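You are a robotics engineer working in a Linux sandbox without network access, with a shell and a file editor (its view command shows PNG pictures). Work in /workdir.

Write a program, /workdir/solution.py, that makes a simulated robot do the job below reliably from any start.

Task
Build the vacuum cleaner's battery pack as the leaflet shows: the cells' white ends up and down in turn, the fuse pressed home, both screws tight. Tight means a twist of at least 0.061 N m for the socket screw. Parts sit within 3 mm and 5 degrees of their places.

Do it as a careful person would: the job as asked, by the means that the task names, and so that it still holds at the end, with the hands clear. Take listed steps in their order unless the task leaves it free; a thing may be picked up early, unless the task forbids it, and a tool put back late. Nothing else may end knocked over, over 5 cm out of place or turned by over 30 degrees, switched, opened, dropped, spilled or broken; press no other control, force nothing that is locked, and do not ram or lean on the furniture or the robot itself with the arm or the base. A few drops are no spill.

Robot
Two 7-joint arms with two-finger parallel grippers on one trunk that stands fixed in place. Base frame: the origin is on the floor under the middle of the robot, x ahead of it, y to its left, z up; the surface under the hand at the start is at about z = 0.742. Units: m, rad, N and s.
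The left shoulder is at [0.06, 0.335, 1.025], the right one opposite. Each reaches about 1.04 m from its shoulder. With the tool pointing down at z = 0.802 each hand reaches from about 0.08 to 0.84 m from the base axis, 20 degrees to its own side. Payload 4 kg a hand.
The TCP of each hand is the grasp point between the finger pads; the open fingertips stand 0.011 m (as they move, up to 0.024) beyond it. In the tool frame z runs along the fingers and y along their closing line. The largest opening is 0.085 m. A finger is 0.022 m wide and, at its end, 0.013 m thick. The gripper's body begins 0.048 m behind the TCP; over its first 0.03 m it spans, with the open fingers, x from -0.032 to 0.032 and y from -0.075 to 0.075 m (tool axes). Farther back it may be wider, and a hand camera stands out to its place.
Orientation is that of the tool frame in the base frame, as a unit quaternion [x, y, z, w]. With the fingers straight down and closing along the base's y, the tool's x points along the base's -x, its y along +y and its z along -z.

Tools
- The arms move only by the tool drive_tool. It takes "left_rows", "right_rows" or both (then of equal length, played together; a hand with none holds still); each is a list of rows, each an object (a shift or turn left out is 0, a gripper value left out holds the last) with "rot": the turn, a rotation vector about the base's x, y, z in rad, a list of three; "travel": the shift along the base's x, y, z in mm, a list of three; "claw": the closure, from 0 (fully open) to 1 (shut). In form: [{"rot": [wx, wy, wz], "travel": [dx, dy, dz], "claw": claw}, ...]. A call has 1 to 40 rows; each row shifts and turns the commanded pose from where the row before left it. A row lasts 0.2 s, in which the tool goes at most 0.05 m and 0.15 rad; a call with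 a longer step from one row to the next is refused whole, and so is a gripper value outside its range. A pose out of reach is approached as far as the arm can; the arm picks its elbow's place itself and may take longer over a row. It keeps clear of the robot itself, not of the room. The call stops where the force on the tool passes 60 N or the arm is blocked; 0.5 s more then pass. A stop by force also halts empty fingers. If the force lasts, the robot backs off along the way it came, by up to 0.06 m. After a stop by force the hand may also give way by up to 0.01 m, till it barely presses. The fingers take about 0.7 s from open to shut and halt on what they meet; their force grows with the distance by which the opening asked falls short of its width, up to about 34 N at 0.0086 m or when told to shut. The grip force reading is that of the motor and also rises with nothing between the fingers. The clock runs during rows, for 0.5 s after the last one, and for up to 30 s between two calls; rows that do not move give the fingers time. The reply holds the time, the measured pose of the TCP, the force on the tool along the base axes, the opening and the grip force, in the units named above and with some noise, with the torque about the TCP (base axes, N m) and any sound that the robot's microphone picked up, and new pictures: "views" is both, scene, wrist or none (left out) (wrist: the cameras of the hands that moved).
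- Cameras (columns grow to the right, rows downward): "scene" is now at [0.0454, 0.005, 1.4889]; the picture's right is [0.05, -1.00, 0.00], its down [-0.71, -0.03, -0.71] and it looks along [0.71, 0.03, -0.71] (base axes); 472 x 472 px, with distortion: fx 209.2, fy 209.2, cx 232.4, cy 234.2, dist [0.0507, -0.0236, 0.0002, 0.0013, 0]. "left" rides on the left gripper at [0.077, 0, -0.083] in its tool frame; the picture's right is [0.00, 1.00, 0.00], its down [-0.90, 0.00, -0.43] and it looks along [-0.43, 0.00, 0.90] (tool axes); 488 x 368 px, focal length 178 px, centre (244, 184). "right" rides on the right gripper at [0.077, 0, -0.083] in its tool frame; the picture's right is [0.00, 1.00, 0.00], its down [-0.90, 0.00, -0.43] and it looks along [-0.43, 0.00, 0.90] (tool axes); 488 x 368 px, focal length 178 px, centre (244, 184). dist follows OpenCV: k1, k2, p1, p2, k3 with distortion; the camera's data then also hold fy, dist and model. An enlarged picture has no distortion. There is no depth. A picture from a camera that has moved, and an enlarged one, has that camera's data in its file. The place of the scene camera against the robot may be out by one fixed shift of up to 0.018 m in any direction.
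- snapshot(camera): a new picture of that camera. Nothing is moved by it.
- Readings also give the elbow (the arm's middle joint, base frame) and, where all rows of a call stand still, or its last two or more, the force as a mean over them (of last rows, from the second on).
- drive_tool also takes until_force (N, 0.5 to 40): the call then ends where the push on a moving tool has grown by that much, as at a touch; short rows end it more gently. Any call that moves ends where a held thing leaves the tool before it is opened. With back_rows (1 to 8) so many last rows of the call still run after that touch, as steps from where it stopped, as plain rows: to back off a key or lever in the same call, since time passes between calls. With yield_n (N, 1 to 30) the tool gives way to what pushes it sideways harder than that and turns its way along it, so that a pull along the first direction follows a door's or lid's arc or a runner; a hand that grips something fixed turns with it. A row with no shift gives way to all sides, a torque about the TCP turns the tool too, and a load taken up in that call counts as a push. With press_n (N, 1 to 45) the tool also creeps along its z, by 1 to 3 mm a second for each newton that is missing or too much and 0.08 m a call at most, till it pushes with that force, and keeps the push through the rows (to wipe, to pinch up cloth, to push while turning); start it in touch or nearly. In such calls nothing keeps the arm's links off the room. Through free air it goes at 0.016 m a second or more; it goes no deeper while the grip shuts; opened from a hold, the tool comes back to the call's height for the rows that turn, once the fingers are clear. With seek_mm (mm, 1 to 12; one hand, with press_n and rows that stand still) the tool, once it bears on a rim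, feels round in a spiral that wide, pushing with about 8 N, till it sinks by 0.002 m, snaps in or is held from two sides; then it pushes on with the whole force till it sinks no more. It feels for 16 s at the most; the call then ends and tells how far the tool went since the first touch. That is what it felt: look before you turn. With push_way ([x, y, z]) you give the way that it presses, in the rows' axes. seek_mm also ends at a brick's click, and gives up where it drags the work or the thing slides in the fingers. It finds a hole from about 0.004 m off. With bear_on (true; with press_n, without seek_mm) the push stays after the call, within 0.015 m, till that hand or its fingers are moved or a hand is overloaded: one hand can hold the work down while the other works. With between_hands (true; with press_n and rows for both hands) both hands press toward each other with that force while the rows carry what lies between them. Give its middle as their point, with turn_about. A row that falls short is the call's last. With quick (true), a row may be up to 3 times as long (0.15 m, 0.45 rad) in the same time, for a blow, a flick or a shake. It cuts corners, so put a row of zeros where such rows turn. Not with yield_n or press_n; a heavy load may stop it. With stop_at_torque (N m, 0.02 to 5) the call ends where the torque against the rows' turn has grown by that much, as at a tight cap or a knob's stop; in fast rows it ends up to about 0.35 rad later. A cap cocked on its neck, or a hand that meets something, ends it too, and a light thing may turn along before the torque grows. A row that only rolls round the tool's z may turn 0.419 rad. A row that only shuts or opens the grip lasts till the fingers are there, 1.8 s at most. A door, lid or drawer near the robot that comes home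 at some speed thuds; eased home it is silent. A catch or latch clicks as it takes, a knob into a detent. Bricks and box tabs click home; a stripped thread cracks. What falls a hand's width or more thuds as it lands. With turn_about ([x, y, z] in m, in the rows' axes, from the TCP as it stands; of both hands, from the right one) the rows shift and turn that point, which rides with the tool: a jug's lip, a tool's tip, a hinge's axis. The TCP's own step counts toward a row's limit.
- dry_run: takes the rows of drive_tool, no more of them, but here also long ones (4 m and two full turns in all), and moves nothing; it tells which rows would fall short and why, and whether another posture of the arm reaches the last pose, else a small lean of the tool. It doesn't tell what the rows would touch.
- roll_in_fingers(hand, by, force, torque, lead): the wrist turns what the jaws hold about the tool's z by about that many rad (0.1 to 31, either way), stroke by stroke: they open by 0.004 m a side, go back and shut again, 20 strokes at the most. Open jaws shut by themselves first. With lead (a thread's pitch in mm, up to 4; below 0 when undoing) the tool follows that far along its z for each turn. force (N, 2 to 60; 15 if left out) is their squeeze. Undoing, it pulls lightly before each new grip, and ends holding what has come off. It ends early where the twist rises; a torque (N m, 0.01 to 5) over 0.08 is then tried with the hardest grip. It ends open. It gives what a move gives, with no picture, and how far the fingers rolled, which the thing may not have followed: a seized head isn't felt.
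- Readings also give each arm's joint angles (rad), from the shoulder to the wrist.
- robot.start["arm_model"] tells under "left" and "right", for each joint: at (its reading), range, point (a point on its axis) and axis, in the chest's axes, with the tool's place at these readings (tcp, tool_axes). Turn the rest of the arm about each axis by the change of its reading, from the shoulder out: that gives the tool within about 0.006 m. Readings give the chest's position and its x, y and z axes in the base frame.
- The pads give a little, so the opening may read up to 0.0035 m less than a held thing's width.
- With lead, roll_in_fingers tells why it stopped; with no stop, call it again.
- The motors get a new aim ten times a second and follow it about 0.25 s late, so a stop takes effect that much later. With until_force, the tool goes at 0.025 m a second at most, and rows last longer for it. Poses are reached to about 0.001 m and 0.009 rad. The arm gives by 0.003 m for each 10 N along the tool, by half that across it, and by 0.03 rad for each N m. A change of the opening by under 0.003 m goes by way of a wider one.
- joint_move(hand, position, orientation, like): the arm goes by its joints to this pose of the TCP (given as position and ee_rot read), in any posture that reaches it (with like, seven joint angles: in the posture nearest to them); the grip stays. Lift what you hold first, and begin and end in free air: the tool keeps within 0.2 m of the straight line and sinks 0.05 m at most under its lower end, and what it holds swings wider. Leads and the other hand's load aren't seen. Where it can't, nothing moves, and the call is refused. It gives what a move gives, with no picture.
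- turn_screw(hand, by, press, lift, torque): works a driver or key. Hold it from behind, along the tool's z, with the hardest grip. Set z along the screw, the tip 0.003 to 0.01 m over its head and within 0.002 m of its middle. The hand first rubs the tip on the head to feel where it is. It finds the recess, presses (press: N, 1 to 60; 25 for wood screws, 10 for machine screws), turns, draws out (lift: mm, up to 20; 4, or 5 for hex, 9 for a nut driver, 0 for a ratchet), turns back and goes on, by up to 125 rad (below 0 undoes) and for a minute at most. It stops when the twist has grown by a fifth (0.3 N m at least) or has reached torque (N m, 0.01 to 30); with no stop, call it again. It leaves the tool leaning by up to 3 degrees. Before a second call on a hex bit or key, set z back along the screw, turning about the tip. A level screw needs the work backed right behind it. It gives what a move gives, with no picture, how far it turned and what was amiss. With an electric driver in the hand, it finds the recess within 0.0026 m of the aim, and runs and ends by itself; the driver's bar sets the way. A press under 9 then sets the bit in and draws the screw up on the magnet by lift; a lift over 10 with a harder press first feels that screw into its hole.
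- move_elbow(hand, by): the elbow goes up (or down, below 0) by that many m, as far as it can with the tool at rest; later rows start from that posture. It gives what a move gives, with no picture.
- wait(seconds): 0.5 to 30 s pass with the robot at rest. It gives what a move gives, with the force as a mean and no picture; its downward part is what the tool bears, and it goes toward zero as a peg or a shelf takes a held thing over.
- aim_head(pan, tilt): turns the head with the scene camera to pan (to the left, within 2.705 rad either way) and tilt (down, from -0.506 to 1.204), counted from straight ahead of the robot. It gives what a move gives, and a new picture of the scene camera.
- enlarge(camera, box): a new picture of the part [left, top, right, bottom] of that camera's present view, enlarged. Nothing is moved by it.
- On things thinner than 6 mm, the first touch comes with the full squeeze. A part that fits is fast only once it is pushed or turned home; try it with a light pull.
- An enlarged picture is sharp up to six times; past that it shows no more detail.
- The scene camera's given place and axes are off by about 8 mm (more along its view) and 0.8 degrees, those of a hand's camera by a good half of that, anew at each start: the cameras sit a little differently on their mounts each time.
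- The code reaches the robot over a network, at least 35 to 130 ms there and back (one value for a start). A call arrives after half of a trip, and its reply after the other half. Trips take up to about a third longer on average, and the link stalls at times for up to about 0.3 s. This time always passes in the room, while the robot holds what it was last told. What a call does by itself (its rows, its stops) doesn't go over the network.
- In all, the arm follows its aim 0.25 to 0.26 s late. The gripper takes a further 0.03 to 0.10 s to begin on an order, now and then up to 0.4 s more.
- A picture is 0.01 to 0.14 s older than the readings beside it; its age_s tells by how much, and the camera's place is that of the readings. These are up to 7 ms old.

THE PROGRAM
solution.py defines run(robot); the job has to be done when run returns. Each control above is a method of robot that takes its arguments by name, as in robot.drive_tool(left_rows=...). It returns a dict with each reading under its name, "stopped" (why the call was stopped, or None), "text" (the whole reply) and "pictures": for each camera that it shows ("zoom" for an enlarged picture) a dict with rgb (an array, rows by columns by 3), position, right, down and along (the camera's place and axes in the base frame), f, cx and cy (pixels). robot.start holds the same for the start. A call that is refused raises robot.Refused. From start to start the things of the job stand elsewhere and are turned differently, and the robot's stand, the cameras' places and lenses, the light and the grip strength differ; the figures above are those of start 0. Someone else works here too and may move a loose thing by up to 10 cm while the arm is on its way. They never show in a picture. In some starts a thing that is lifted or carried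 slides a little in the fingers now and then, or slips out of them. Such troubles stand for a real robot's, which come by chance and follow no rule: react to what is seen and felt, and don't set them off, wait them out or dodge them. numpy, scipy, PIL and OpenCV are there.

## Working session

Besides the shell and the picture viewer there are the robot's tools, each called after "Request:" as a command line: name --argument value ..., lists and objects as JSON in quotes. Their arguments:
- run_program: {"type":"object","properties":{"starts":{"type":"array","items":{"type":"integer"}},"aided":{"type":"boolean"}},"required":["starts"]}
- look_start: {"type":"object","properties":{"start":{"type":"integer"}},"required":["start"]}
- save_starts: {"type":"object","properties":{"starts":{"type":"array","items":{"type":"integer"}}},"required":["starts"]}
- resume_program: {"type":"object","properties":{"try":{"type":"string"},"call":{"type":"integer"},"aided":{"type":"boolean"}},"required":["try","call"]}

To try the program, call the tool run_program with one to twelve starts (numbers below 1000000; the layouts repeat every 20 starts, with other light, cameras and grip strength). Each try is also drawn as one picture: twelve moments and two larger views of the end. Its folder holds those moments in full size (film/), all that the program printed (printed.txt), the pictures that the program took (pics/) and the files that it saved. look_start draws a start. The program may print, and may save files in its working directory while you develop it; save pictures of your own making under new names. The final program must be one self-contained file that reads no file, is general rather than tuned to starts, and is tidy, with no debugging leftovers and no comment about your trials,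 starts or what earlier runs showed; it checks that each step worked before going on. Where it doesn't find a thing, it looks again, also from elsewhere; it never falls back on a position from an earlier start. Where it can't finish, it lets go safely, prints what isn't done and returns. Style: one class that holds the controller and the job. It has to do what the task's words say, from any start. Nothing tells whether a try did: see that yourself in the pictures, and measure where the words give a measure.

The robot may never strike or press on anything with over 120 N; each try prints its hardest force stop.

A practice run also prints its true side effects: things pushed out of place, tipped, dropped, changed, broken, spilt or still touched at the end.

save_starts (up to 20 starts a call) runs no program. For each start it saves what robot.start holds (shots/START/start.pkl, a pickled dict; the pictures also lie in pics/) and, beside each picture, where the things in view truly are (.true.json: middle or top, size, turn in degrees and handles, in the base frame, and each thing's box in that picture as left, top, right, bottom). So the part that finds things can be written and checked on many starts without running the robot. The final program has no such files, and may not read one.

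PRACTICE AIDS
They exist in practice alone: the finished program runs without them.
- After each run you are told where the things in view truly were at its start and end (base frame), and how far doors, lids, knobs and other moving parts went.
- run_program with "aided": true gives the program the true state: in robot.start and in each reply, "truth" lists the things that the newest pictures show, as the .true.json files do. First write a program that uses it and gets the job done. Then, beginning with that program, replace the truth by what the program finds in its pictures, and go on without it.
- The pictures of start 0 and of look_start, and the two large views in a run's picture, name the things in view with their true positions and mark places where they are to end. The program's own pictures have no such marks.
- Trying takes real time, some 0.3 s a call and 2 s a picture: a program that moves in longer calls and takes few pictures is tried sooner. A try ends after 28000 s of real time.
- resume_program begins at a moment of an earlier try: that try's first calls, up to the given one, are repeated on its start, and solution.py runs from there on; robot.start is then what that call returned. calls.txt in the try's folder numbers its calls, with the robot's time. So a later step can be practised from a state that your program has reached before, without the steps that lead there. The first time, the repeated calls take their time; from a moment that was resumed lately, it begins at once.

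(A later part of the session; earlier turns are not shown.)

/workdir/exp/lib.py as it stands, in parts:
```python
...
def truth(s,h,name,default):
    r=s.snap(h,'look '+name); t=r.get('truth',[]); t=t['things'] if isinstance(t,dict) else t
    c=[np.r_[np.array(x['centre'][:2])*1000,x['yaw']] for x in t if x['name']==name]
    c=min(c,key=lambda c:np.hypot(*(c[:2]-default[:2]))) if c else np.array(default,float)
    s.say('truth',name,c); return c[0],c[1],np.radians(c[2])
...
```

View /workdir/tmp/a.png

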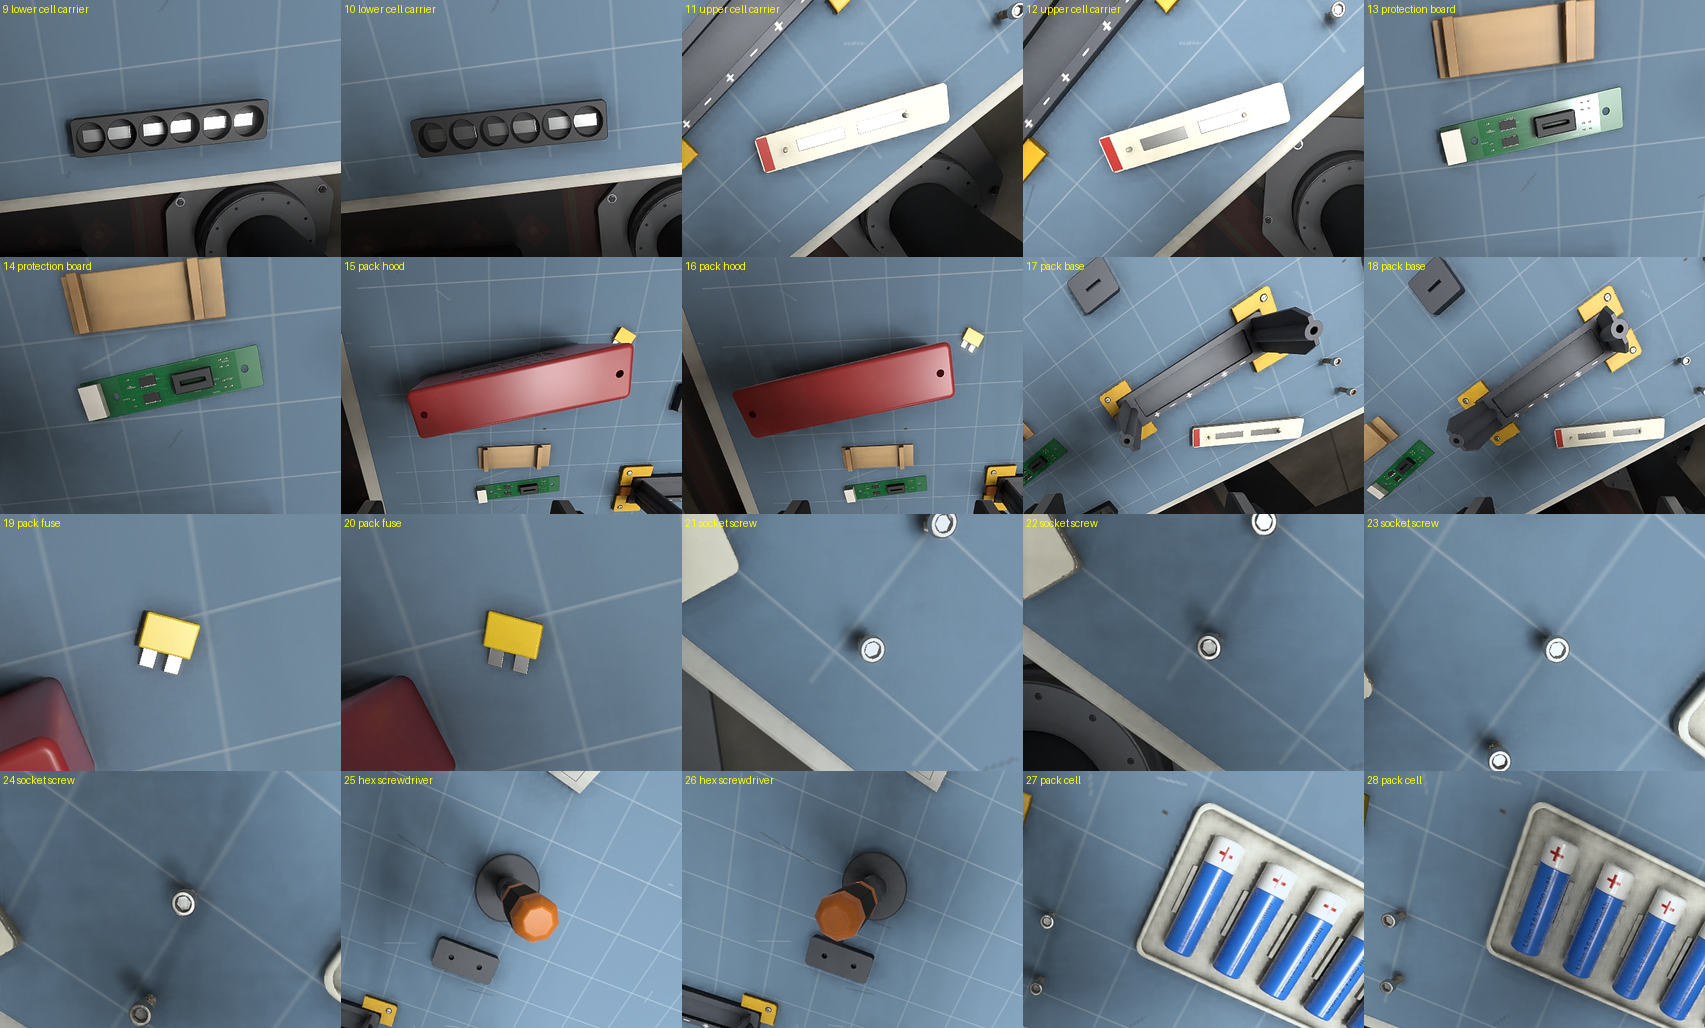

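```bash
cd /workdir && python - <<'E'
import pickle,numpy as np
T=pickle.load(open('tmp/truth.pkl','rb'))
for k in (8,4,11):
    print(k,{n:len(v) for n,v in T[k]['things'].items()})
print(T[8]['things']['pack base'],T[8]['things']['protection board'])
for k in T:
    t=T[k]['things']; print(k,[n for n in t if 'block' in n or 'rest' in n or n=='pack base'])
E
```

```text
8 {'lower cell carrier': 1, 'pack cell': 6, 'upper cell carrier': 1, 'protection board': 1, 'pack hood': 1, 'pack fuse': 1, 'socket screw': 2, 'board rest': 1, 'pack base': 1, 'fuse block': 1, 'game pad back shell': 1, 'game pad board': 1, 'game pad front shell': 1, 'hex screwdriver': 1, 'screw block': 1}
4 {'lower cell carrier': 1, 'pack cell': 6, 'upper cell carrier': 1, 'protection board': 1, 'pack hood': 1, 'pack fuse': 1, 'socket screw': 2, 'hex screwdriver': 1, 'screwdriver stand': 1, 'screw block': 1, 'new cell tray': 1, 'game pad back shell': 1, 'game pad board': 1, 'rubber contact sheet': 2}
11 {'lower cell carrier': 1, 'pack cell': 6, 'upper cell carrier': 1, 'protection board': 1, 'pack hood': 1, 'pack fuse': 1, 'socket screw': 2, 'hex screwdriver': 1, 'board rest': 1, 'screwdriver stand': 1, 'new cell tray': 1, 'game pad back shell': 1, 'game pad board': 1, 'game pad front shell': 1, 'screw block': 1}
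[{'name': 'pack base', 'centre': [0.495, 0.062, 0.79], 'size': [0.183, 0.04, 0.097], 'yaw': -90.0, 'tilt': 0, 'foot_top_z': [0.742, 0.839], 'box': [208, 233, 255, 257]}] [{'name': 'protection board', 'centre': [0.501, 0.288, 0.747], 'size': [0.112, 0.024, 0.01], 'yaw': 96.0, 'tilt': 0, 'foot_top_z': [0.742, 0.752], 'box': [161, 243, 190, 249]}]
0 ['screw block', 'pack base', 'board rest']
1 ['pack base', 'screw block', 'board rest']
2 ['pack base', 'screw block', 'board rest']
3 ['board rest', 'fuse block', 'pack base']
4 ['screw block']
5 ['pack base', 'fuse block', 'screw block', 'board rest']
6 ['board rest']
7 ['board rest', 'pack base', 'fuse block']
8 ['board rest', 'pack base', 'fuse block', 'screw block']
9 ['board rest', 'pack base']
10 ['screw block']
11 ['board rest', 'screw block']
12 ['screw block', 'board rest']
13 ['fuse block', 'screw block']
14 ['pack base', 'board rest', 'screw block']
15 ['board rest', 'pack base', 'fuse block', 'screw block']
16 ['board rest', 'pack base']
17 ['screw block']
18 ['screw block', 'board rest']
19 ['board rest', 'pack base', 'fuse block']
```

```bash
cd /workdir && python - <<'E'
import pickle,numpy as np
T=pickle.load(open('tmp/truth.pkl','rb'))
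for k in T:
    t=T[k]['things']
    if 'pack base' not in t:
        for n,o in (('screw block',(110,-150)),('fuse block',(120,40)),('board rest',(55,240))):
            if n in t:
                c=np.array(t[n][0]['centre']); t['pack base']=[dict(name='pack base',centre=[c[0]-o[0]/1000,c[1]-o[1]/1000+.007,.79],size=[.183,.04,.097],yaw=-90.,tilt=0,foot_top_z=[.742,.839],derived=True)]; break
    print(k,np.round(t['pack base'][0]['centre'],3),[ (n,np.round((np.array(t[n][0]['centre'])-t['pack base'][0]['centre'])*1000+[0,7,0])[:2]) for n in ('screw block','board rest','fuse block') if n in t])
pickle.dump(T,open('tmp/truth.pkl','wb'))
E
cat src/a_head.py src/c_motion.py exp/collect.py > solution.py && python tools/mock.py 11
```

```text
0 [0.545 0.062 0.79 ] [('screw block', array([ 110., -150.])), ('board rest', array([ 41., 264.]))]
1 [0.545 0.012 0.79 ] [('screw block', array([ 110., -150.])), ('board rest', array([ 55., 240.]))]
2 [0.445 0.012 0.79 ] [('screw block', array([ 110., -150.])), ('board rest', array([ 55., 240.]))]
3 [0.445 0.112 0.79 ] [('board rest', array([ 55., 240.])), ('fuse block', array([120.,  40.]))]
4 [0.395 0.062 0.79 ] [('screw block', array([ 110., -150.]))]
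5 [0.395 0.012 0.79 ] [('screw block', array([ 110., -150.])), ('board rest', array([ 55., 240.])), ('fuse block', array([120.,  40.]))]
6 [0.445 0.162 0.79 ] [('board rest', array([ 55., 240.]))]
7 [0.445 0.112 0.79 ] [('board rest', array([ 55., 240.])), ('fuse block', array([120.,  40.]))]
8 [0.495 0.062 0.79 ] [('screw block', array([ 110., -150.])), ('board rest', array([ 55., 240.])), ('fuse block', array([120.,  40.]))]
9 [0.545 0.112 0.79 ] [('board rest', array([ 55., 240.]))]
10 [0.395 0.012 0.79 ] [('screw block', array([ 110., -150.]))]
11 [0.395 0.112 0.79 ] [('screw block', array([ 110., -150.])), ('board rest', array([ 55., 240.]))]
12 [0.445 0.062 0.79 ] [('screw block', array([ 110., -150.])), ('board rest', array([ 55., 240.]))]
13 [0.345 0.012 0.79 ] [('screw block', array([ 110., -150.])), ('fuse block', array([120.,  40.]))]
14 [0.495 0.062 0.79 ] [('screw block', array([ 110., -150.])), ('board rest', array([ 55., 240.]))]
15 [ 0.495 -0.038  0.79 ] [('screw block', array([ 110., -150.])), ('board rest', array([ 55., 240.])), ('fuse block', array([120.,  40.]))]
16 [0.445 0.162 0.79 ] [('board rest', array([ 55., 240.]))]
17 [0.395 0.012 0.79 ] [('screw block', array([ 110., -150.]))]
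18 [0.445 0.062 0.79 ] [('screw block', array([ 110., -150.])), ('board rest', array([ 55., 240.]))]
19 [0.495 0.112 0.79 ] [('board rest', array([ 55., 240.])), ('fuse block', array([120.,  40.]))]
mock ok
```

Request:
run_program --starts '[4,6,10,11,12,13,14,15,16,17,18,19]' --aided true

```text
start 4: the program ran to its end; ended at 57 s after 54 calls; force stops 0; side effects: none; picture: runs/017_start4/film.png
truly, at the start (base frame, m): lower cell carrier middle [0.299, 0.193, 0.748], turned -101.0 degrees; pack cell middle [0.323, -0.133, 0.755], turned -70.0 degrees; pack cell middle [0.335, -0.164, 0.755], turned -70.0 degrees; pack cell middle [0.346, -0.195, 0.755], turned -70.0 degrees; pack cell middle [0.358, -0.226, 0.755], turned -70.0 degrees; pack cell middle [0.369, -0.257, 0.755], turned -70.0 degrees; pack cell middle [0.38, -0.288, 0.755], turned -70.0 degrees; upper cell carrier middle [0.358, 0.242, 0.75], turned -93.0 degrees; protection board middle [0.557, 0.109, 0.758], turned -122.0 degrees; pack hood middle [0.564, 0.307, 0.787], turned -98.0 degrees; pack fuse middle [0.333, 0.043, 0.744], turned -84.0 degrees; socket screw middle [0.494, 0.065, 0.752], turned -63.0 degrees; hex screwdriver middle [0.564, -0.214, 0.823], turned -95.0 degrees; screwdriver stand middle [0.564, -0.215, 0.765], turned -95.0 degrees; screw block middle [0.505, -0.095, 0.748], turned -90.0 degrees; new cell tray middle [0.352, -0.211, 0.747], turned -70.0 degrees
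truly, at the end (base frame, m): lower cell carrier middle [0.299, 0.193, 0.748], turned -101.0 degrees; pack cell middle [0.323, -0.133, 0.755], turned -70.0 degrees; pack cell middle [0.335, -0.164, 0.755], turned -70.0 degrees; pack cell middle [0.346, -0.195, 0.755], turned -70.0 degrees; pack cell middle [0.358, -0.226, 0.755], turned -70.0 degrees; pack cell middle [0.369, -0.257, 0.755], turned -70.0 degrees; pack cell middle [0.38, -0.288, 0.755], turned -70.0 degrees; upper cell carrier middle [0.358, 0.242, 0.75], turned -93.0 degrees; protection board middle [0.557, 0.109, 0.758], turned -122.0 degrees; pack hood middle [0.564, 0.307, 0.787], turned -98.0 degrees; pack fuse middle [0.333, 0.043, 0.744], turned -84.0 degrees; new cell tray middle [0.352, -0.211, 0.747], turned -70.0 degrees; hex screwdriver middle [0.564, -0.214, 0.823], turned -95.0 degrees; screw block middle [0.505, -0.095, 0.748], turned -90.0 degrees; screwdriver stand middle [0.564, -0.215, 0.765], turned -95.0 degrees; pack base middle [0.395, 0.062, 0.79], turned -90.0 degrees

start 6: the program ran to its end; ended at 70 s after 54 calls; force stops 0; side effects: none; picture: runs/017_start6/film.png
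truly, at the start (base frame, m): lower cell carrier middle [0.346, 0.356, 0.748], turned -99.0 degrees; pack cell middle [0.442, -0.035, 0.755], turned -96.0 degrees; pack cell middle [0.439, -0.067, 0.755], turned -96.0 degrees; pack cell middle [0.435, -0.1, 0.755], turned -96.0 degrees; pack cell middle [0.432, -0.133, 0.755], turned -96.0 degrees; pack cell middle [0.428, -0.166, 0.755], turned -96.0 degrees; pack cell middle [0.425, -0.199, 0.755], turned -96.0 degrees; upper cell carrier middle [0.512, 0.249, 0.75], turned -100.0 degrees; protection board middle [0.386, 0.382, 0.746], turned 81.0 degrees; pack hood middle [0.625, 0.387, 0.787], turned 87.0 degrees; pack fuse middle [0.648, 0.263, 0.744], turned 6.0 degrees; socket screw middle [0.374, 0.238, 0.752], turned -106.0 degrees; socket screw middle [0.348, 0.006, 0.752], turned -60.0 degrees; hex screwdriver middle [0.546, -0.119, 0.823], turned -67.0 degrees; board rest middle [0.5, 0.395, 0.748], turned -90.0 degrees; new cell tray middle [0.433, -0.117, 0.747], turned -96.0 degrees
truly, at the end (base frame, m): lower cell carrier middle [0.346, 0.356, 0.748], turned -99.0 degrees; pack cell middle [0.442, -0.035, 0.755], turned -96.0 degrees; pack cell middle [0.439, -0.067, 0.755], turned -96.0 degrees; pack cell middle [0.435, -0.1, 0.755], turned -96.0 degrees; pack cell middle [0.432, -0.133, 0.755], turned -96.0 degrees; pack cell middle [0.428, -0.166, 0.755], turned -96.0 degrees; pack cell middle [0.425, -0.199, 0.755], turned -96.0 degrees; upper cell carrier middle [0.512, 0.249, 0.75], turned -100.0 degrees; protection board middle [0.386, 0.382, 0.746], turned 81.0 degrees; pack hood middle [0.625, 0.387, 0.787], turned 87.0 degrees; pack fuse middle [0.648, 0.263, 0.744], turned 6.0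 degrees; socket screw middle [0.374, 0.238, 0.752], turned -106.0 degrees; socket screw middle [0.348, 0.006, 0.752], turned -60.0 degrees; hex screwdriver middle [0.546, -0.119, 0.823], turned -67.0 degrees; new cell tray middle [0.433, -0.117, 0.747], turned -96.0 degrees; screwdriver stand middle [0.548, -0.12, 0.765], turned -67.0 degrees

start 10: the program ran to its end; ended at 56 s after 54 calls; force stops 0; side effects: none; picture: runs/017_start10/film.png
truly, at the start (base frame, m): lower cell carrier middle [0.609, 0.147, 0.748], turned 78.0 degrees; pack cell middle [0.398, -0.184, 0.755], turned -85.0 degrees; pack cell middle [0.401, -0.217, 0.755], turned -85.0 degrees; pack cell middle [0.403, -0.25, 0.755], turned -85.0 degrees; pack cell middle [0.406, -0.283, 0.755], turned -85.0 degrees; pack cell middle [0.409, -0.316, 0.755], turned -85.0 degrees; pack cell middle [0.411, -0.349, 0.755], turned -85.0 degrees; upper cell carrier middle [0.292, 0.035, 0.75], turned -59.0 degrees; protection board middle [0.352, 0.181, 0.747], turned -177.0 degrees; pack hood middle [0.527, 0.184, 0.787], turned 88.0 degrees; pack fuse middle [0.569, -0.146, 0.744], turned -149.0 degrees; socket screw middle [0.317, -0.136, 0.752], turned -81.0 degrees; socket screw middle [0.498, -0.038, 0.752], turned -46.0 degrees; hex screwdriver middle [0.531, -0.251, 0.823], turned -92.0 degrees; screwdriver stand middle [0.532, -0.252, 0.765], turned -92.0 degrees; new cell tray middle [0.405, -0.266, 0.747], turned -85.0 degrees
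truly, at the end (base frame, m): lower cell carrier middle [0.609, 0.147, 0.748], turned 78.0 degrees; pack cell middle [0.398, -0.184, 0.755], turned -85.0 degrees; pack cell middle [0.401, -0.217, 0.755], turned -85.0 degrees; pack cell middle [0.403, -0.25, 0.755], turned -85.0 degrees; pack cell middle [0.406, -0.283, 0.755], turned -85.0 degrees; pack cell middle [0.409, -0.316, 0.755], turned -85.0 degrees; pack cell middle [0.411, -0.349, 0.755], turned -85.0 degrees; upper cell carrier middle [0.292, 0.035, 0.75], turned -59.0 degrees; protection board middle [0.352, 0.181, 0.747], turned -177.0 degrees; pack hood middle [0.527, 0.184, 0.787], turned 88.0 degrees; pack fuse middle [0.569, -0.146, 0.744], turned -149.0 degrees; socket screw middle [0.317, -0.136, 0.752], turned -81.0 degrees; hex screwdriver middle [0.531, -0.251, 0.823], turned -92.0 degrees; new cell tray middle [0.405, -0.266, 0.747], turned -85.0 degrees; screwdriver stand middle [0.532, -0.252, 0.765], turned -92.0 degrees; screw block middle [0.505, -0.145, 0.748], turned -90.0 degrees

start 11: the program ran to its end; ended at 78 s after 58 calls; force stops 0; side effects: none; picture: runs/017_start11/film.png
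truly, at the start (base frame, m): lower cell carrier middle [0.312, 0.375, 0.748], turned 78.0 degrees; pack cell middle [0.316, -0.1, 0.755], turned -78.0 degrees; pack cell middle [0.322, -0.132, 0.755], turned -78.0 degrees; pack cell middle [0.329, -0.164, 0.755], turned -78.0 degrees; pack cell middle [0.336, -0.197, 0.755], turned -78.0 degrees; pack cell middle [0.342, -0.229, 0.755], turned -78.0 degrees; pack cell middle [0.349, -0.261, 0.755], turned -78.0 degrees; upper cell carrier middle [0.31, 0.19, 0.75], turned 84.0 degrees; protection board middle [0.325, 0.399, 0.76], turned 58.0 degrees; pack hood middle [0.551, 0.411, 0.787], turned -117.0 degrees; pack fuse middle [0.466, 0.152, 0.744], turned 33.0 degrees; socket screw middle [0.42, -0.159, 0.752], turned -69.0 degrees; hex screwdriver middle [0.514, -0.141, 0.823], turned -109.0 degrees; board rest middle [0.45, 0.345, 0.748], turned -90.0 degrees; screwdriver stand middle [0.514, -0.143, 0.765], turned -109.0 degrees; new cell tray middle [0.332, -0.18, 0.747], turned -78.0 degrees
truly, at the end (base frame, m): lower cell carrier middle [0.312, 0.375, 0.748], turned 78.0 degrees; pack cell middle [0.316, -0.1, 0.755], turned -78.0 degrees; pack cell middle [0.322, -0.132, 0.755], turned -78.0 degrees; pack cell middle [0.329, -0.164, 0.755], turned -78.0 degrees; pack cell middle [0.336, -0.197, 0.755], turned -78.0 degrees; pack cell middle [0.342, -0.229, 0.755], turned -78.0 degrees; pack cell middle [0.349, -0.261, 0.755], turned -78.0 degrees; upper cell carrier middle [0.31, 0.19, 0.75], turned 84.0 degrees; protection board middle [0.325, 0.399, 0.76], turned 58.0 degrees; pack hood middle [0.551, 0.411, 0.787], turned -117.0 degrees; pack fuse middle [0.466, 0.152, 0.744], turned 33.0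 degrees; socket screw middle [0.42, -0.159, 0.752], turned -69.0 degrees; new cell tray middle [0.332, -0.18, 0.747], turned -78.0 degrees; hex screwdriver middle [0.514, -0.141, 0.823], turned -109.0 degrees; screwdriver stand middle [0.514, -0.143, 0.765], turned -109.0 degrees; screw block middle [0.505, -0.045, 0.748], turned -90.0 degrees

start 12: the program ran to its end; ended at 68 s after 56 calls; force stops 0; side effects: none; picture: runs/017_start12/film.png
truly, at the start (base frame, m): lower cell carrier middle [0.667, 0.314, 0.748], turned -102.0 degrees; pack cell middle [0.364, -0.141, 0.755], turned -87.0 degrees; pack cell middle [0.366, -0.174, 0.755], turned -87.0 degrees; pack cell middle [0.367, -0.207, 0.755], turned -87.0 degrees; pack cell middle [0.369, -0.24, 0.755], turned -87.0 degrees; pack cell middle [0.371, -0.273, 0.755], turned -87.0 degrees; pack cell middle [0.373, -0.306, 0.755], turned -87.0 degrees; upper cell carrier middle [0.369, 0.379, 0.75], turned -64.0 degrees; protection board middle [0.673, 0.027, 0.747], turned -92.0 degrees; pack hood middle [0.567, 0.329, 0.787], turned -102.0 degrees; pack fuse middle [0.506, 0.099, 0.744], turned 164.0 degrees; socket screw middle [0.345, -0.049, 0.752], turned -171.0 degrees; socket screw middle [0.382, 0.048, 0.752], turned 78.0 degrees; hex screwdriver middle [0.631, -0.188, 0.823], turned -75.0 degrees; screwdriver stand middle [0.632, -0.189, 0.765], turned -75.0 degrees; screw block middle [0.555, -0.095, 0.748], turned -90.0 degrees
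truly, at the end (base frame, m): lower cell carrier middle [0.667, 0.314, 0.748], turned -102.0 degrees; pack cell middle [0.364, -0.141, 0.755], turned -87.0 degrees; pack cell middle [0.366, -0.174, 0.755], turned -87.0 degrees; pack cell middle [0.367, -0.207, 0.755], turned -87.0 degrees; pack cell middle [0.369, -0.24, 0.755], turned -87.0 degrees; pack cell middle [0.371, -0.273, 0.755], turned -87.0 degrees; pack cell middle [0.373, -0.306, 0.755], turned -87.0 degrees; upper cell carrier middle [0.369, 0.379, 0.75], turned -64.0 degrees; protection board middle [0.673, 0.027, 0.747], turned -92.0 degrees; pack hood middle [0.567, 0.329, 0.787], turned -102.0 degrees; pack fuse middle [0.506, 0.099, 0.744], turned 164.0 degrees; socket screw middle [0.345, -0.049, 0.752], turned -171.0 degrees; socket screw middle [0.382, 0.048, 0.752], turned 78.0 degrees; new cell tray middle [0.368, -0.224, 0.747], turned -87.0 degrees; screw block middle [0.555, -0.095, 0.748], turned -90.0 degrees; hex screwdriver middle [0.631, -0.188, 0.823], turned -75.0 degrees

start 13: the program ran to its end; ended at 55 s after 54 calls; force stops 0; side effects: none; picture: runs/017_start13/film.png
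truly, at the start (base frame, m): lower cell carrier middle [0.308, 0.238, 0.748], turned 59.0 degrees; pack cell middle [0.322, -0.196, 0.755], turned -82.0 degrees; pack cell middle [0.327, -0.228, 0.755], turned -82.0 degrees; pack cell middle [0.331, -0.261, 0.755], turned -82.0 degrees; pack cell middle [0.336, -0.294, 0.755], turned -82.0 degrees; pack cell middle [0.34, -0.326, 0.755], turned -82.0 degrees; pack cell middle [0.345, -0.359, 0.755], turned -82.0 degrees; upper cell carrier middle [0.55, 0.202, 0.75], turned 103.0 degrees; protection board middle [0.317, 0.197, 0.756], turned 33.0 degrees; pack hood middle [0.464, 0.239, 0.787], turned -86.0 degrees; pack fuse middle [0.549, -0.007, 0.744], turned 145.0 degrees; socket screw middle [0.29, 0.008, 0.752], turned 24.0 degrees; socket screw middle [0.396, 0.002, 0.752], turned -93.0 degrees; hex screwdriver middle [0.467, -0.256, 0.823], turned -89.0 degrees; screwdriver stand middle [0.468, -0.258, 0.765], turned -89.0 degrees; fuse block middle [0.465, 0.045, 0.747], turned -90.0 degrees
truly, at the end (base frame, m): lower cell carrier middle [0.308, 0.238, 0.748], turned 59.0 degrees; pack cell middle [0.322, -0.196, 0.755], turned -82.0 degrees; pack cell middle [0.327, -0.228, 0.755], turned -82.0 degrees; pack cell middle [0.331, -0.261, 0.755], turned -82.0 degrees; pack cell middle [0.336, -0.294, 0.755], turned -82.0 degrees; pack cell middle [0.34, -0.326, 0.755], turned -82.0 degrees; pack cell middle [0.345, -0.359, 0.755], turned -82.0 degrees; upper cell carrier middle [0.55, 0.202, 0.75], turned 103.0 degrees; protection board middle [0.317, 0.197, 0.756], turned 33.0 degrees; pack hood middle [0.464, 0.239, 0.787], turned -86.0 degrees; pack fuse middle [0.549, -0.007, 0.744], turned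 145.0 degrees; socket screw middle [0.29, 0.008, 0.752], turned 24.0 degrees; socket screw middle [0.396, 0.002, 0.752], turned -93.0 degrees; hex screwdriver middle [0.467, -0.256, 0.823], turned -89.0 degrees; new cell tray middle [0.333, -0.277, 0.747], turned -82.0 degrees; screwdriver stand middle [0.468, -0.258, 0.765], turned -89.0 degrees

start 14: the program ran to its end; ended at 56 s after 54 calls; force stops 0; side effects: none; picture: runs/017_start14/film.png
truly, at the start (base frame, m): lower cell carrier middle [0.42, 0.346, 0.748], turned 77.0 degrees; pack cell middle [0.469, -0.16, 0.755], turned -101.0 degrees; pack cell middle [0.463, -0.192, 0.755], turned -101.0 degrees; pack cell middle [0.456, -0.225, 0.755], turned -101.0 degrees; pack cell middle [0.45, -0.257, 0.755], turned -101.0 degrees; pack cell middle [0.443, -0.289, 0.755], turned -101.0 degrees; pack cell middle [0.437, -0.322, 0.755], turned -101.0 degrees; upper cell carrier middle [0.483, 0.276, 0.75], turned -87.0 degrees; protection board middle [0.621, 0.05, 0.747], turned -164.0 degrees; pack hood middle [0.72, 0.255, 0.787], turned -75.0 degrees; pack fuse middle [0.679, 0.114, 0.744], turned 85.0 degrees; new cell tray middle [0.453, -0.241, 0.747], turned -101.0 degrees; pack base middle [0.495, 0.062, 0.79], turned -90.0 degrees; hex screwdriver middle [0.697, -0.096, 0.823], turned -55.0 degrees; board rest middle [0.55, 0.295, 0.748], turned -90.0 degrees; screw block middle [0.605, -0.095, 0.748], turned -90.0 degrees
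truly, at the end (base frame, m): lower cell carrier middle [0.42, 0.346, 0.748], turned 77.0 degrees; pack cell middle [0.469, -0.16, 0.755], turned -101.0 degrees; pack cell middle [0.463, -0.192, 0.755], turned -101.0 degrees; pack cell middle [0.456, -0.225, 0.755], turned -101.0 degrees; pack cell middle [0.45, -0.257, 0.755], turned -101.0 degrees; pack cell middle [0.443, -0.289, 0.755], turned -101.0 degrees; pack cell middle [0.437, -0.322, 0.755], turned -101.0 degrees; upper cell carrier middle [0.483, 0.276, 0.75], turned -87.0 degrees; protection board middle [0.621, 0.05, 0.747], turned -164.0 degrees; pack hood middle [0.72, 0.255, 0.787], turned -75.0 degrees; pack fuse middle [0.679, 0.114, 0.744], turned 85.0 degrees; socket screw middle [0.45, 0.036, 0.752], turned -98.0 degrees; socket screw middle [0.439, 0.008, 0.752], turned 18.0 degrees; new cell tray middle [0.453, -0.241, 0.747], turned -101.0 degrees; screw block middle [0.605, -0.095, 0.748], turned -90.0 degrees; hex screwdriver middle [0.697, -0.096, 0.823], turned -55.0 degrees

start 15: the program ran to its end; ended at 66 s after 56 calls; force stops 0; side effects: none; picture: runs/017_start15/film.png
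truly, at the start (base frame, m): lower cell carrier middle [0.417, 0.164, 0.748], turned -96.0 degrees; pack cell middle [0.482, -0.262, 0.755], turned -107.0 degrees; pack cell middle [0.472, -0.294, 0.755], turned -107.0 degrees; pack cell middle [0.463, -0.325, 0.755], turned -107.0 degrees; pack cell middle [0.453, -0.357, 0.755], turned -107.0 degrees; pack cell middle [0.443, -0.388, 0.755], turned -107.0 degrees; pack cell middle [0.434, -0.42, 0.755], turned -107.0 degrees; upper cell carrier middle [0.504, 0.208, 0.75], turned -91.0 degrees; protection board middle [0.415, 0.07, 0.755], turned -74.0 degrees; pack hood middle [0.631, 0.266, 0.787], turned -90.0 degrees; pack fuse middle [0.511, -0.18, 0.744], turned -80.0 degrees; socket screw middle [0.407, -0.073, 0.752], turned 102.0 degrees; hex screwdriver middle [0.601, -0.299, 0.823], turned -110.0 degrees; board rest middle [0.55, 0.195, 0.748], turned -90.0 degrees; pack base middle [0.495, -0.038, 0.79], turned -90.0 degrees; fuse block middle [0.615, -0.005, 0.747], turned -90.0 degrees
truly, at the end (base frame, m): lower cell carrier middle [0.417, 0.164, 0.748], turned -96.0 degrees; pack cell middle [0.482, -0.262, 0.755], turned -107.0 degrees; pack cell middle [0.472, -0.294, 0.755], turned -107.0 degrees; pack cell middle [0.463, -0.325, 0.755], turned -107.0 degrees; pack cell middle [0.453, -0.357, 0.755], turned -107.0 degrees; pack cell middle [0.443, -0.388, 0.755], turned -107.0 degrees; pack cell middle [0.434, -0.42, 0.755], turned -107.0 degrees; upper cell carrier middle [0.504, 0.208, 0.75], turned -91.0 degrees; protection board middle [0.415, 0.07, 0.755], turned -74.0 degrees; pack hood middle [0.631, 0.266, 0.787], turned -90.0 degrees; pack fuse middle [0.511, -0.18, 0.744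], turned -80.0 degrees; socket screw middle [0.407, -0.073, 0.752], turned 102.0 degrees; hex screwdriver middle [0.601, -0.299, 0.823], turned -110.0 degrees; new cell tray middle [0.458, -0.341, 0.747], turned -107.0 degrees; screwdriver stand middle [0.601, -0.301, 0.765], turned -110.0 degrees; screw block middle [0.605, -0.195, 0.748], turned -90.0 degrees

start 16: the program ran to its end; ended at 51 s after 54 calls; force stops 0; side effects: none; picture: runs/017_start16/film.png
truly, at the start (base frame, m): lower cell carrier middle [0.414, 0.485, 0.748], turned -3.0 degrees; pack cell middle [0.444, -0.028, 0.755], turned -86.0 degrees; pack cell middle [0.446, -0.061, 0.755], turned -86.0 degrees; pack cell middle [0.448, -0.094, 0.755], turned -86.0 degrees; pack cell middle [0.451, -0.127, 0.755], turned -86.0 degrees; pack cell middle [0.453, -0.159, 0.755], turned -86.0 degrees; pack cell middle [0.455, -0.192, 0.755], turned -86.0 degrees; upper cell carrier middle [0.364, 0.178, 0.75], turned -68.0 degrees; protection board middle [0.385, 0.378, 0.747], turned -20.0 degrees; pack hood middle [0.543, 0.303, 0.787], turned 5.0 degrees; pack fuse middle [0.597, 0.124, 0.744], turned 113.0 degrees; hex screwdriver middle [0.579, -0.098, 0.823], turned -76.0 degrees; new cell tray middle [0.45, -0.11, 0.747], turned -86.0 degrees; board rest middle [0.5, 0.395, 0.748], turned -90.0 degrees; pack base middle [0.445, 0.162, 0.79], turned -90.0 degrees; screwdriver stand middle [0.58, -0.099, 0.765], turned -76.0 degrees
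truly, at the end (base frame, m): lower cell carrier middle [0.414, 0.485, 0.748], turned -3.0 degrees; pack cell middle [0.444, -0.028, 0.755], turned -86.0 degrees; pack cell middle [0.446, -0.061, 0.755], turned -86.0 degrees; pack cell middle [0.448, -0.094, 0.755], turned -86.0 degrees; pack cell middle [0.451, -0.127, 0.755], turned -86.0 degrees; pack cell middle [0.453, -0.159, 0.755], turned -86.0 degrees; pack cell middle [0.455, -0.192, 0.755], turned -86.0 degrees; upper cell carrier middle [0.364, 0.178, 0.75], turned -68.0 degrees; protection board middle [0.385, 0.378, 0.747], turned -20.0 degrees; pack hood middle [0.543, 0.303, 0.787], turned 5.0 degrees; pack fuse middle [0.597, 0.124, 0.744], turned 113.0 degrees; socket screw middle [0.51, 0.074, 0.752], turned 139.0 degrees; hex screwdriver middle [0.579, -0.098, 0.823], turned -76.0 degrees; new cell tray middle [0.45, -0.11, 0.747], turned -86.0 degrees; screwdriver stand middle [0.58, -0.099, 0.765], turned -76.0 degrees; screw block middle [0.555, 0.005, 0.748], turned -90.0 degrees

start 17: the program ran to its end; ended at 55 s after 54 calls; force stops 0; side effects: none; picture: runs/017_start17/film.png
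truly, at the start (base frame, m): lower cell carrier middle [0.307, 0.09, 0.748], turned -46.0 degrees; pack cell middle [0.371, -0.202, 0.755], turned -76.0 degrees; pack cell middle [0.379, -0.234, 0.755], turned -76.0 degrees; pack cell middle [0.387, -0.266, 0.755], turned -76.0 degrees; pack cell middle [0.395, -0.298, 0.755], turned -76.0 degrees; pack cell middle [0.403, -0.331, 0.755], turned -76.0 degrees; pack cell middle [0.41, -0.363, 0.755], turned -76.0 degrees; upper cell carrier middle [0.343, 0.313, 0.75], turned 174.0 degrees; protection board middle [0.58, 0.046, 0.747], turned 89.0 degrees; pack hood middle [0.568, 0.276, 0.787], turned 115.0 degrees; pack fuse middle [0.287, 0.2, 0.744], turned 103.0 degrees; socket screw middle [0.304, -0.016, 0.752], turned -173.0 degrees; hex screwdriver middle [0.539, -0.229, 0.823], turned -70.0 degrees; screwdriver stand middle [0.54, -0.23, 0.765], turned -70.0 degrees; new cell tray middle [0.391, -0.282, 0.747], turned -76.0 degrees; screw block middle [0.505, -0.145, 0.748], turned -90.0 degrees
truly, at the end (base frame, m): lower cell carrier middle [0.307, 0.09, 0.748], turned -46.0 degrees; pack cell middle [0.371, -0.202, 0.755], turned -76.0 degrees; pack cell middle [0.379, -0.234, 0.755], turned -76.0 degrees; pack cell middle [0.387, -0.266, 0.755], turned -76.0 degrees; pack cell middle [0.395, -0.298, 0.755], turned -76.0 degrees; pack cell middle [0.403, -0.331, 0.755], turned -76.0 degrees; pack cell middle [0.41, -0.363, 0.755], turned -76.0 degrees; upper cell carrier middle [0.343, 0.313, 0.75], turned 174.0 degrees; protection board middle [0.58, 0.046, 0.747], turned 89.0 degrees; pack hood middle [0.568, 0.276, 0.787], turned 115.0 degrees; pack fuse middle [0.287, 0.2, 0.744], turned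 103.0 degrees; socket screw middle [0.304, -0.016, 0.752], turned -173.0 degrees; new cell tray middle [0.391, -0.282, 0.747], turned -76.0 degrees; hex screwdriver middle [0.539, -0.229, 0.823], turned -70.0 degrees; screwdriver stand middle [0.54, -0.23, 0.765], turned -70.0 degrees; screw block middle [0.505, -0.145, 0.748], turned -90.0 degrees

start 18: the program ran to its end; ended at 52 s after 54 calls; force stops 0; side effects: none; picture: runs/017_start18/film.png
truly, at the start (base frame, m): lower cell carrier middle [0.549, 0.329, 0.748], turned -103.0 degrees; pack cell middle [0.391, -0.082, 0.755], turned -87.0 degrees; pack cell middle [0.393, -0.115, 0.755], turned -87.0 degrees; pack cell middle [0.395, -0.148, 0.755], turned -87.0 degrees; pack cell middle [0.396, -0.181, 0.755], turned -87.0 degrees; pack cell middle [0.398, -0.214, 0.755], turned -87.0 degrees; pack cell middle [0.4, -0.247, 0.755], turned -87.0 degrees; upper cell carrier middle [0.374, 0.257, 0.75], turned -121.0 degrees; protection board middle [0.57, 0.205, 0.747], turned 122.0 degrees; pack hood middle [0.649, 0.382, 0.787], turned -66.0 degrees; pack fuse middle [0.384, 0.028, 0.744], turned 82.0 degrees; socket screw middle [0.331, 0.073, 0.752], turned -152.0 degrees; socket screw middle [0.538, -0.208, 0.752], turned 137.0 degrees; hex screwdriver middle [0.607, -0.199, 0.823], turned -87.0 degrees; screwdriver stand middle [0.608, -0.201, 0.765], turned -87.0 degrees; screw block middle [0.555, -0.095, 0.748], turned -90.0 degrees
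truly, at the end (base frame, m): lower cell carrier middle [0.549, 0.329, 0.748], turned -103.0 degrees; pack cell middle [0.391, -0.082, 0.755], turned -87.0 degrees; pack cell middle [0.393, -0.115, 0.755], turned -87.0 degrees; pack cell middle [0.395, -0.148, 0.755], turned -87.0 degrees; pack cell middle [0.396, -0.181, 0.755], turned -87.0 degrees; pack cell middle [0.398, -0.214, 0.755], turned -87.0 degrees; pack cell middle [0.4, -0.247, 0.755], turned -87.0 degrees; upper cell carrier middle [0.374, 0.257, 0.75], turned -121.0 degrees; protection board middle [0.57, 0.205, 0.747], turned 122.0 degrees; pack hood middle [0.649, 0.382, 0.787], turned -66.0 degrees; pack fuse middle [0.384, 0.028, 0.744], turned 82.0 degrees; socket screw middle [0.331, 0.073, 0.752], turned -152.0 degrees; socket screw middle [0.538, -0.208, 0.752], turned 137.0 degrees; new cell tray middle [0.396, -0.164, 0.747], turned -87.0 degrees; hex screwdriver middle [0.607, -0.199, 0.823], turned -87.0 degrees; screw block middle [0.555, -0.095, 0.748], turned -90.0 degrees

start 19: the program ran to its end; ended at 67 s after 56 calls; force stops 0; side effects: none; picture: runs/017_start19/film.png
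truly, at the start (base frame, m): lower cell carrier middle [0.417, 0.39, 0.748], turned 86.0 degrees; pack cell middle [0.421, -0.058, 0.755], turned -81.0 degrees; pack cell middle [0.426, -0.09, 0.755], turned -81.0 degrees; pack cell middle [0.431, -0.123, 0.755], turned -81.0 degrees; pack cell middle [0.436, -0.156, 0.755], turned -81.0 degrees; pack cell middle [0.441, -0.188, 0.755], turned -81.0 degrees; pack cell middle [0.446, -0.221, 0.755], turned -81.0 degrees; upper cell carrier middle [0.485, 0.333, 0.75], turned -76.0 degrees; protection board middle [0.575, 0.119, 0.754], turned 52.0 degrees; pack hood middle [0.668, 0.288, 0.787], turned -109.0 degrees; pack fuse middle [0.687, 0.131, 0.744], turned 74.0 degrees; socket screw middle [0.426, 0.062, 0.752], turned -151.0 degrees; socket screw middle [0.418, 0.09, 0.752], turned 72.0 degrees; board rest middle [0.55, 0.345, 0.748], turned -90.0 degrees; pack base middle [0.495, 0.112, 0.79], turned -90.0 degrees; fuse block middle [0.615, 0.145, 0.747], turned -90.0 degrees
truly, at the end (base frame, m): lower cell carrier middle [0.417, 0.39, 0.748], turned 86.0 degrees; pack cell middle [0.421, -0.058, 0.755], turned -81.0 degrees; pack cell middle [0.426, -0.09, 0.755], turned -81.0 degrees; pack cell middle [0.431, -0.123, 0.755], turned -81.0 degrees; pack cell middle [0.436, -0.156, 0.755], turned -81.0 degrees; pack cell middle [0.441, -0.188, 0.755], turned -81.0 degrees; pack cell middle [0.446, -0.221, 0.755], turned -81.0 degrees; upper cell carrier middle [0.485, 0.333, 0.75], turned -76.0 degrees; protection board middle [0.575, 0.119, 0.754], turned 52.0 degrees; pack hood middle [0.668, 0.288, 0.787], turned -109.0 degrees; pack fuse middle [0.687, 0.131, 0.744], turned 74.0 degrees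; socket screw middle [0.426, 0.062, 0.752], turned -151.0 degrees; socket screw middle [0.418, 0.09, 0.752], turned 72.0 degrees; new cell tray middle [0.433, -0.139, 0.747], turned -81.0 degrees; screw block middle [0.605, -0.045, 0.748], turned -90.0 degrees; pack base middle [0.495, 0.112, 0.79], turned -90.0 degrees
```

```bash
cd /workdir
mkdir -p data && for d in runs/016_start{0,1,2,3,5,7,8,9} runs/017_start*; do n=${d##*start}; ln -sf ../$d/log.pkl data/$n.pkl; done; ls data; cat exp/lib.py | head -120; python - <<'E'
import pickle,numpy as np,cv2
np.set_printoptions(precision=2,suppress=True,linewidth=200)
for n in range(20):
    L=pickle.load(open(f'data/{n}.pkl','rb'))
    for h in('left','right'):
        o=[]
        for t,c,r in L[1:]:
            if c!=h: continue
            im=np.log(cv2.blur(r['pictures']['zoom']['rgb'].astype(np.float32),(3,3))[::4,::4].reshape(-1,3)+6)
            f=np.c_[im[:,0]-im[:,1],im[:,2]-im[:,1],im[:,1]]
            m=np.array([-.18,.12])
            for b in(.12,.08,.05,.04):
                w=np.linalg.norm(f[:,:2]-m,axis=1)<b; m=np.median(f[w,:2],0)
            o.append([*m,np.median(f[w,2]),w.mean()])
        o=np.array(o); print(n,h,np.median(o,0),'sd',o.std(0),'Lrange',o[:,2].min().round(2),o[:,2].max().round(2)) if n%2==0 or h=='left' else 0
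E
```

```text
0.pkl
1.pkl
10.pkl
11.pkl
12.pkl
13.pkl
14.pkl
15.pkl
16.pkl
17.pkl
18.pkl
19.pkl
2.pkl
3.pkl
4.pkl
5.pkl
6.pkl
7.pkl
8.pkl
9.pkl
import numpy as np, pickle, math, time, os
from scipy.spatial.transform import Rotation as Rot
np.set_printoptions(precision=1,suppress=True,linewidth=200)
PI=math.pi
def T(x=0,y=0,z=0):
    M=np.eye(4); M[:3,3]=x,y,z; return M
def RV(v):
    M=np.eye(4); M[:3,:3]=Rot.from_rotvec(v).as_matrix(); return M
def RX(a): return RV([a,0,0])
def RY(a): return RV([0,a,0])
def RZ(a): return RV([0,0,a])
DOWN=RY(PI); inv=np.linalg.inv
TAB=742.
def tip(w): return 24-(w/2-5)**2/108
def down(x,y,z,yaw): return T(x,y,TAB+z)@RZ(yaw)@DOWN
class E:
    def __init__(s,robot):
        s.robot=robot; s.now=dict(robot.start); s.log=[]; s.n=0; s.f=open('out.txt','w')
    def say(s,*a):
        print(f'[{s.n} t={s.now["time_s"]:.0f}]',*a,file=s.f,flush=True)
    def call(s,name,tag='',**kw):
        s.n+=1
        r=getattr(s.robot,name)(**kw)
        s.now.update({k:v for k,v in r.items() if k!='pictures'})
        if r.get('pictures'): s.log.append((tag,name,dict(r)))
        if r.get('stopped'): s.say('STOP',name,r['stopped'])
        return r
    def pose(s,h):
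        M=np.eye(4); M[:3,:3]=Rot.from_quat(s.now[h+'_ee_rot']).as_matrix(); M[:3,3]=np.array(s.now[h+'_position'])*1000; return M
    def rows(s,h,path,step=45,rstep=.14):
        P=s.pose(h); rows=[]
        for Q in path:
            d=Q[:3,3]-P[:3,3]; w=Rot.from_matrix(Q[:3,:3]@P[:3,:3].T).as_rotvec()
            n=max(1,math.ceil(np.linalg.norm(d)/step),math.ceil(np.linalg.norm(w)/rstep))
            rows+=[{'travel':(d/n).tolist(),'rot':(w/n).tolist()} for _ in range(n)]; P=Q
        return rows
    def go(s,h,*path,step=45,w=None,**kw):
        rows=s.rows(h,path,step)
        if w is not None: rows[0]['claw']=min(1,max(0,1-w/85.2))
        for i in range(0,len(rows),40):
            r=s.call('drive_tool',**{h+'_rows':rows[i:i+40]},**kw)
        return r
    def both(s,L,R,step=45):
        a,b=s.rows('left',L,step),s.rows('right',R,step); n=max(len(a),len(b)); a+=[{}]*(n-len(a)); b+=[{}]*(n-len(b))
        for i in range(0,n,40): r=s.call('drive_tool',left_rows=a[i:i+40],right_rows=b[i:i+40])
        return r
    def err(s,h,Q):
        P=s.pose(h); return Q[:3,3]-P[:3,3],Rot.from_matrix(Q[:3,:3]@P[:3,:3].T).as_rotvec()
    def settle(s,h,Q,tol=.35,n=4):
        for i in range(n):
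            d,w=s.err(h,Q)
            if np.linalg.norm(d)<tol and np.linalg.norm(w)<.005: break
            s.call('drive_tool',**{h+'_rows':[{'travel':(d*.8).tolist(),'rot':(w*.8).tolist()}]})
        d,w=s.err(h,Q); s.say('settle',h,i,d,w*1000)
    def claw(s,h,w):
        r=s.call('drive_tool',**{h+'_rows':[{'claw':min(1,max(0,1-w/85.2))}]}); s.say('claw',h,w,'->',s.now[h+'_width']*1000,s.now[h+'_finger_force']); return r
    def st(s,h,tag=''):
        P=s.pose(h); s.say(tag,h,P[:3,3]-[0,0,TAB],'F',s.now[h+'_contact_force'],'M',s.now[h+'_torque'],'w',round(s.now[h+'_width']*1000,1),'q',s.now[h+'_joint angles'])
    def extra(s,r):
        keys=[k+':' for k in s.now]
        s.say('TEXT',' | '.join(l for l in r['text'].split('\n') if not any(l.startswith(k) for k in keys))[:700])
    def snap(s,cam,tag=''): return s.call('snapshot',tag,camera=cam)
    def zoom(s,cam,P,size,tag=''):
        if cam=='scene':
            p=pickle.load(open('/workdir/shots/8/start.pkl','rb'))['pictures']['scene']; d=np.array(P)/1000-p['position']; z=d@p['along']; u=p['cx']+p['f']*(d@p['right'])/z; v=p['cy']+p['f']*(d@p['down'])/z; W=H=472; k=p['f']*size/1000/z/2; kk=k
        else:
            q=(inv(s.pose(cam))@np.r_[P,1])[:3]-[77,0,-83.3]; z=q@[-.43,0,.903]; u=244+178.5*q[1]/z; v=184+178.5*(q@[-.903,0,-.43])/z; W,H=488,368; k=178.5*size/z/2; kk=k*.754
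        u=np.clip(u,k,W-k); v=np.clip(v,kk,H-kk)
        return s.call('enlarge',tag,camera=cam,box=[int(max(0,u-k)),int(max(0,v-kk)),int(min(W,u+k)),int(min(H,v+kk))])
    def save(s): pickle.dump(s.log,open('log.pkl','wb'))
def run(robot):
    e=E(robot)
    try: main(e)
    except Exception:
        import traceback; traceback.print_exc()
    e.save()
def truth(s,h,name,default):
    r=s.snap(h,'look '+name); t=r.get('truth',[]); t=t['things'] if isinstance(t,dict) else t
    c=[np.r_[np.array(x['centre'][:2])*1000,x['yaw']] for x in t if x['name']==name]
    c=min(c,key=lambda c:np.hypot(*(c[:2]-default[:2]))) if c else np.array(default,float)
    s.say('truth',name,c); return c[0],c[1],np.radians(c[2])
def tr(s,h,*names,size=200,at=None):
    r=s.zoom(h,(s.pose(h)@[0,0,25,1])[:3] if at is None else at,size,'tr'); t=r.get('truth',[]); t=t['things'] if isinstance(t,dict) else t
    for x in t:
        if x['name'] in names: s.say('   ',len(s.log)-1,x['name'],x['centre'],x['yaw'],x['tilt'],x['foot_top_z'])
def creep(s,h,n,F=5,step=1.5):
    for i in range(n):
        s.call('drive_tool',**{h+'_rows':[{'travel':[0,0,-step]}]}); s.st(h,'creep')
        if s.now[h+'_contact_force'][2]>F: break
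0 left [-0.21  0.11  4.57  0.69] sd [0.   0.   0.1  0.12] Lrange 4.44 4.83
0 right [-0.15  0.09  4.81  0.67] sd [0.   0.   0.14 0.14] Lrange 4.44 4.99
1 left [nan nan nan  0.] sd [nan nan nan  0.] Lrange nan nan
2 left [-0.12  0.09  4.73  0.66] sd [0.   0.   0.12 0.13] Lrange 4.41 4.87
2 right [-0.16  0.09  4.82  0.66] sd [0.   0.   0.12 0.12] Lrange 4.59 4.98
3 left [-0.15  0.13  4.57  0.68] sd [0.   0.   0.11 0.12] Lrange 4.39 4.79
4 left [-0.1   0.05  4.76  0.65] sd [0.   0.   0.09 0.1 ] Lrange 4.65 4.94
4 right [-0.12  0.05  4.9   0.67] sd [0.   0.   0.11 0.18] Lrange 4.65 5.03
5 left [-0.14  0.07  4.59  0.62] sd [0.   0.   0.11 0.07] Lrange 4.47 4.81
6 left [nan nan nan  0.] sd [ nan  nan  nan 0.23] Lrange nan nan
6 right [nan nan nan  0.] sd [nan nan nan  0.] Lrange nan nan
7 left [-0.11  0.06  4.59  0.64] sd [0.   0.   0.1  0.09] Lrange 4.36 4.79
8 left [-0.18  0.13  4.89  0.62] sd [0.   0.   0.09 0.09] Lrange 4.74 5.08
8 right [-0.21  0.14  4.94  0.72] sd [0.   0.   0.12 0.12] Lrange 4.68 5.04
9 left [-0.18  0.13  4.62  0.67] sd [0.   0.   0.08 0.15] Lrange 4.47 4.75
10 left [-0.15  0.08  4.66  0.63] sd [0.   0.   0.09 0.09] Lrange 4.58 4.89
10 right [-0.15  0.09  4.89  0.73] sd [0.   0.   0.17 0.15] Lrange 4.51 5.0
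11 left [-0.14  0.08  4.7   0.68] sd [0.   0.   0.11 0.09] Lrange 4.51 4.94
12 left [-0.12  0.09  4.64  0.67] sd [0.01 0.   0.1  0.1 ] Lrange 4.5 4.84
12 right [-0.17  0.13  4.9   0.69] sd [0.   0.   0.15 0.15] Lrange 4.52 5.1
13 left [-0.13  0.06  4.73  0.68] sd [0.   0.   0.12 0.1 ] Lrange 4.56 4.98
14 left [-0.16  0.07  4.8   0.69] sd [0.   0.   0.1  0.07] Lrange 4.63 5.0
14 right [-0.13  0.05  4.86  0.68] sd [0.   0.   0.18 0.1 ] Lrange 4.34 5.0
15 left [-0.15  0.07  4.79  0.62] sd [0.   0.   0.08 0.1 ] Lrange 4.63 4.95
16 left [-0.13  0.06  4.55  0.61] sd [0.   0.   0.12 0.08] Lrange 4.43 4.8
16 right [-0.11  0.05  4.81  0.72] sd [0.   0.   0.16 0.14] Lrange 4.46 5.0
17 left [-0.13  0.09  4.66  0.69] sd [0.   0.   0.11 0.1 ] Lrange 4.42 4.85
18 left [-0.12  0.03  4.85  0.71] sd [0.   0.   0.12 0.1 ] Lrange 4.64 5.03
18 right [-0.18  0.06  4.96  0.68] sd [0.   0.   0.1  0.17] Lrange 4.71 5.04
19 left [-0.15  0.06  4.7   0.69] sd [0.   0.   0.11 0.12] Lrange 4.51 4.86
numpy/_core/fromnumeric.py:3860: RuntimeWarning: Mean of empty slice.
  return _methods._mean(a, axis=axis, dtype=dtype,
numpy/_core/_methods.py:136: RuntimeWarning: invalid value encountered in divide
  ret = um.true_divide(
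numpy/_core/_methods.py:144: RuntimeWarning: invalid value encountered in divide
  ret = ret.dtype.type(ret / rcount)
```

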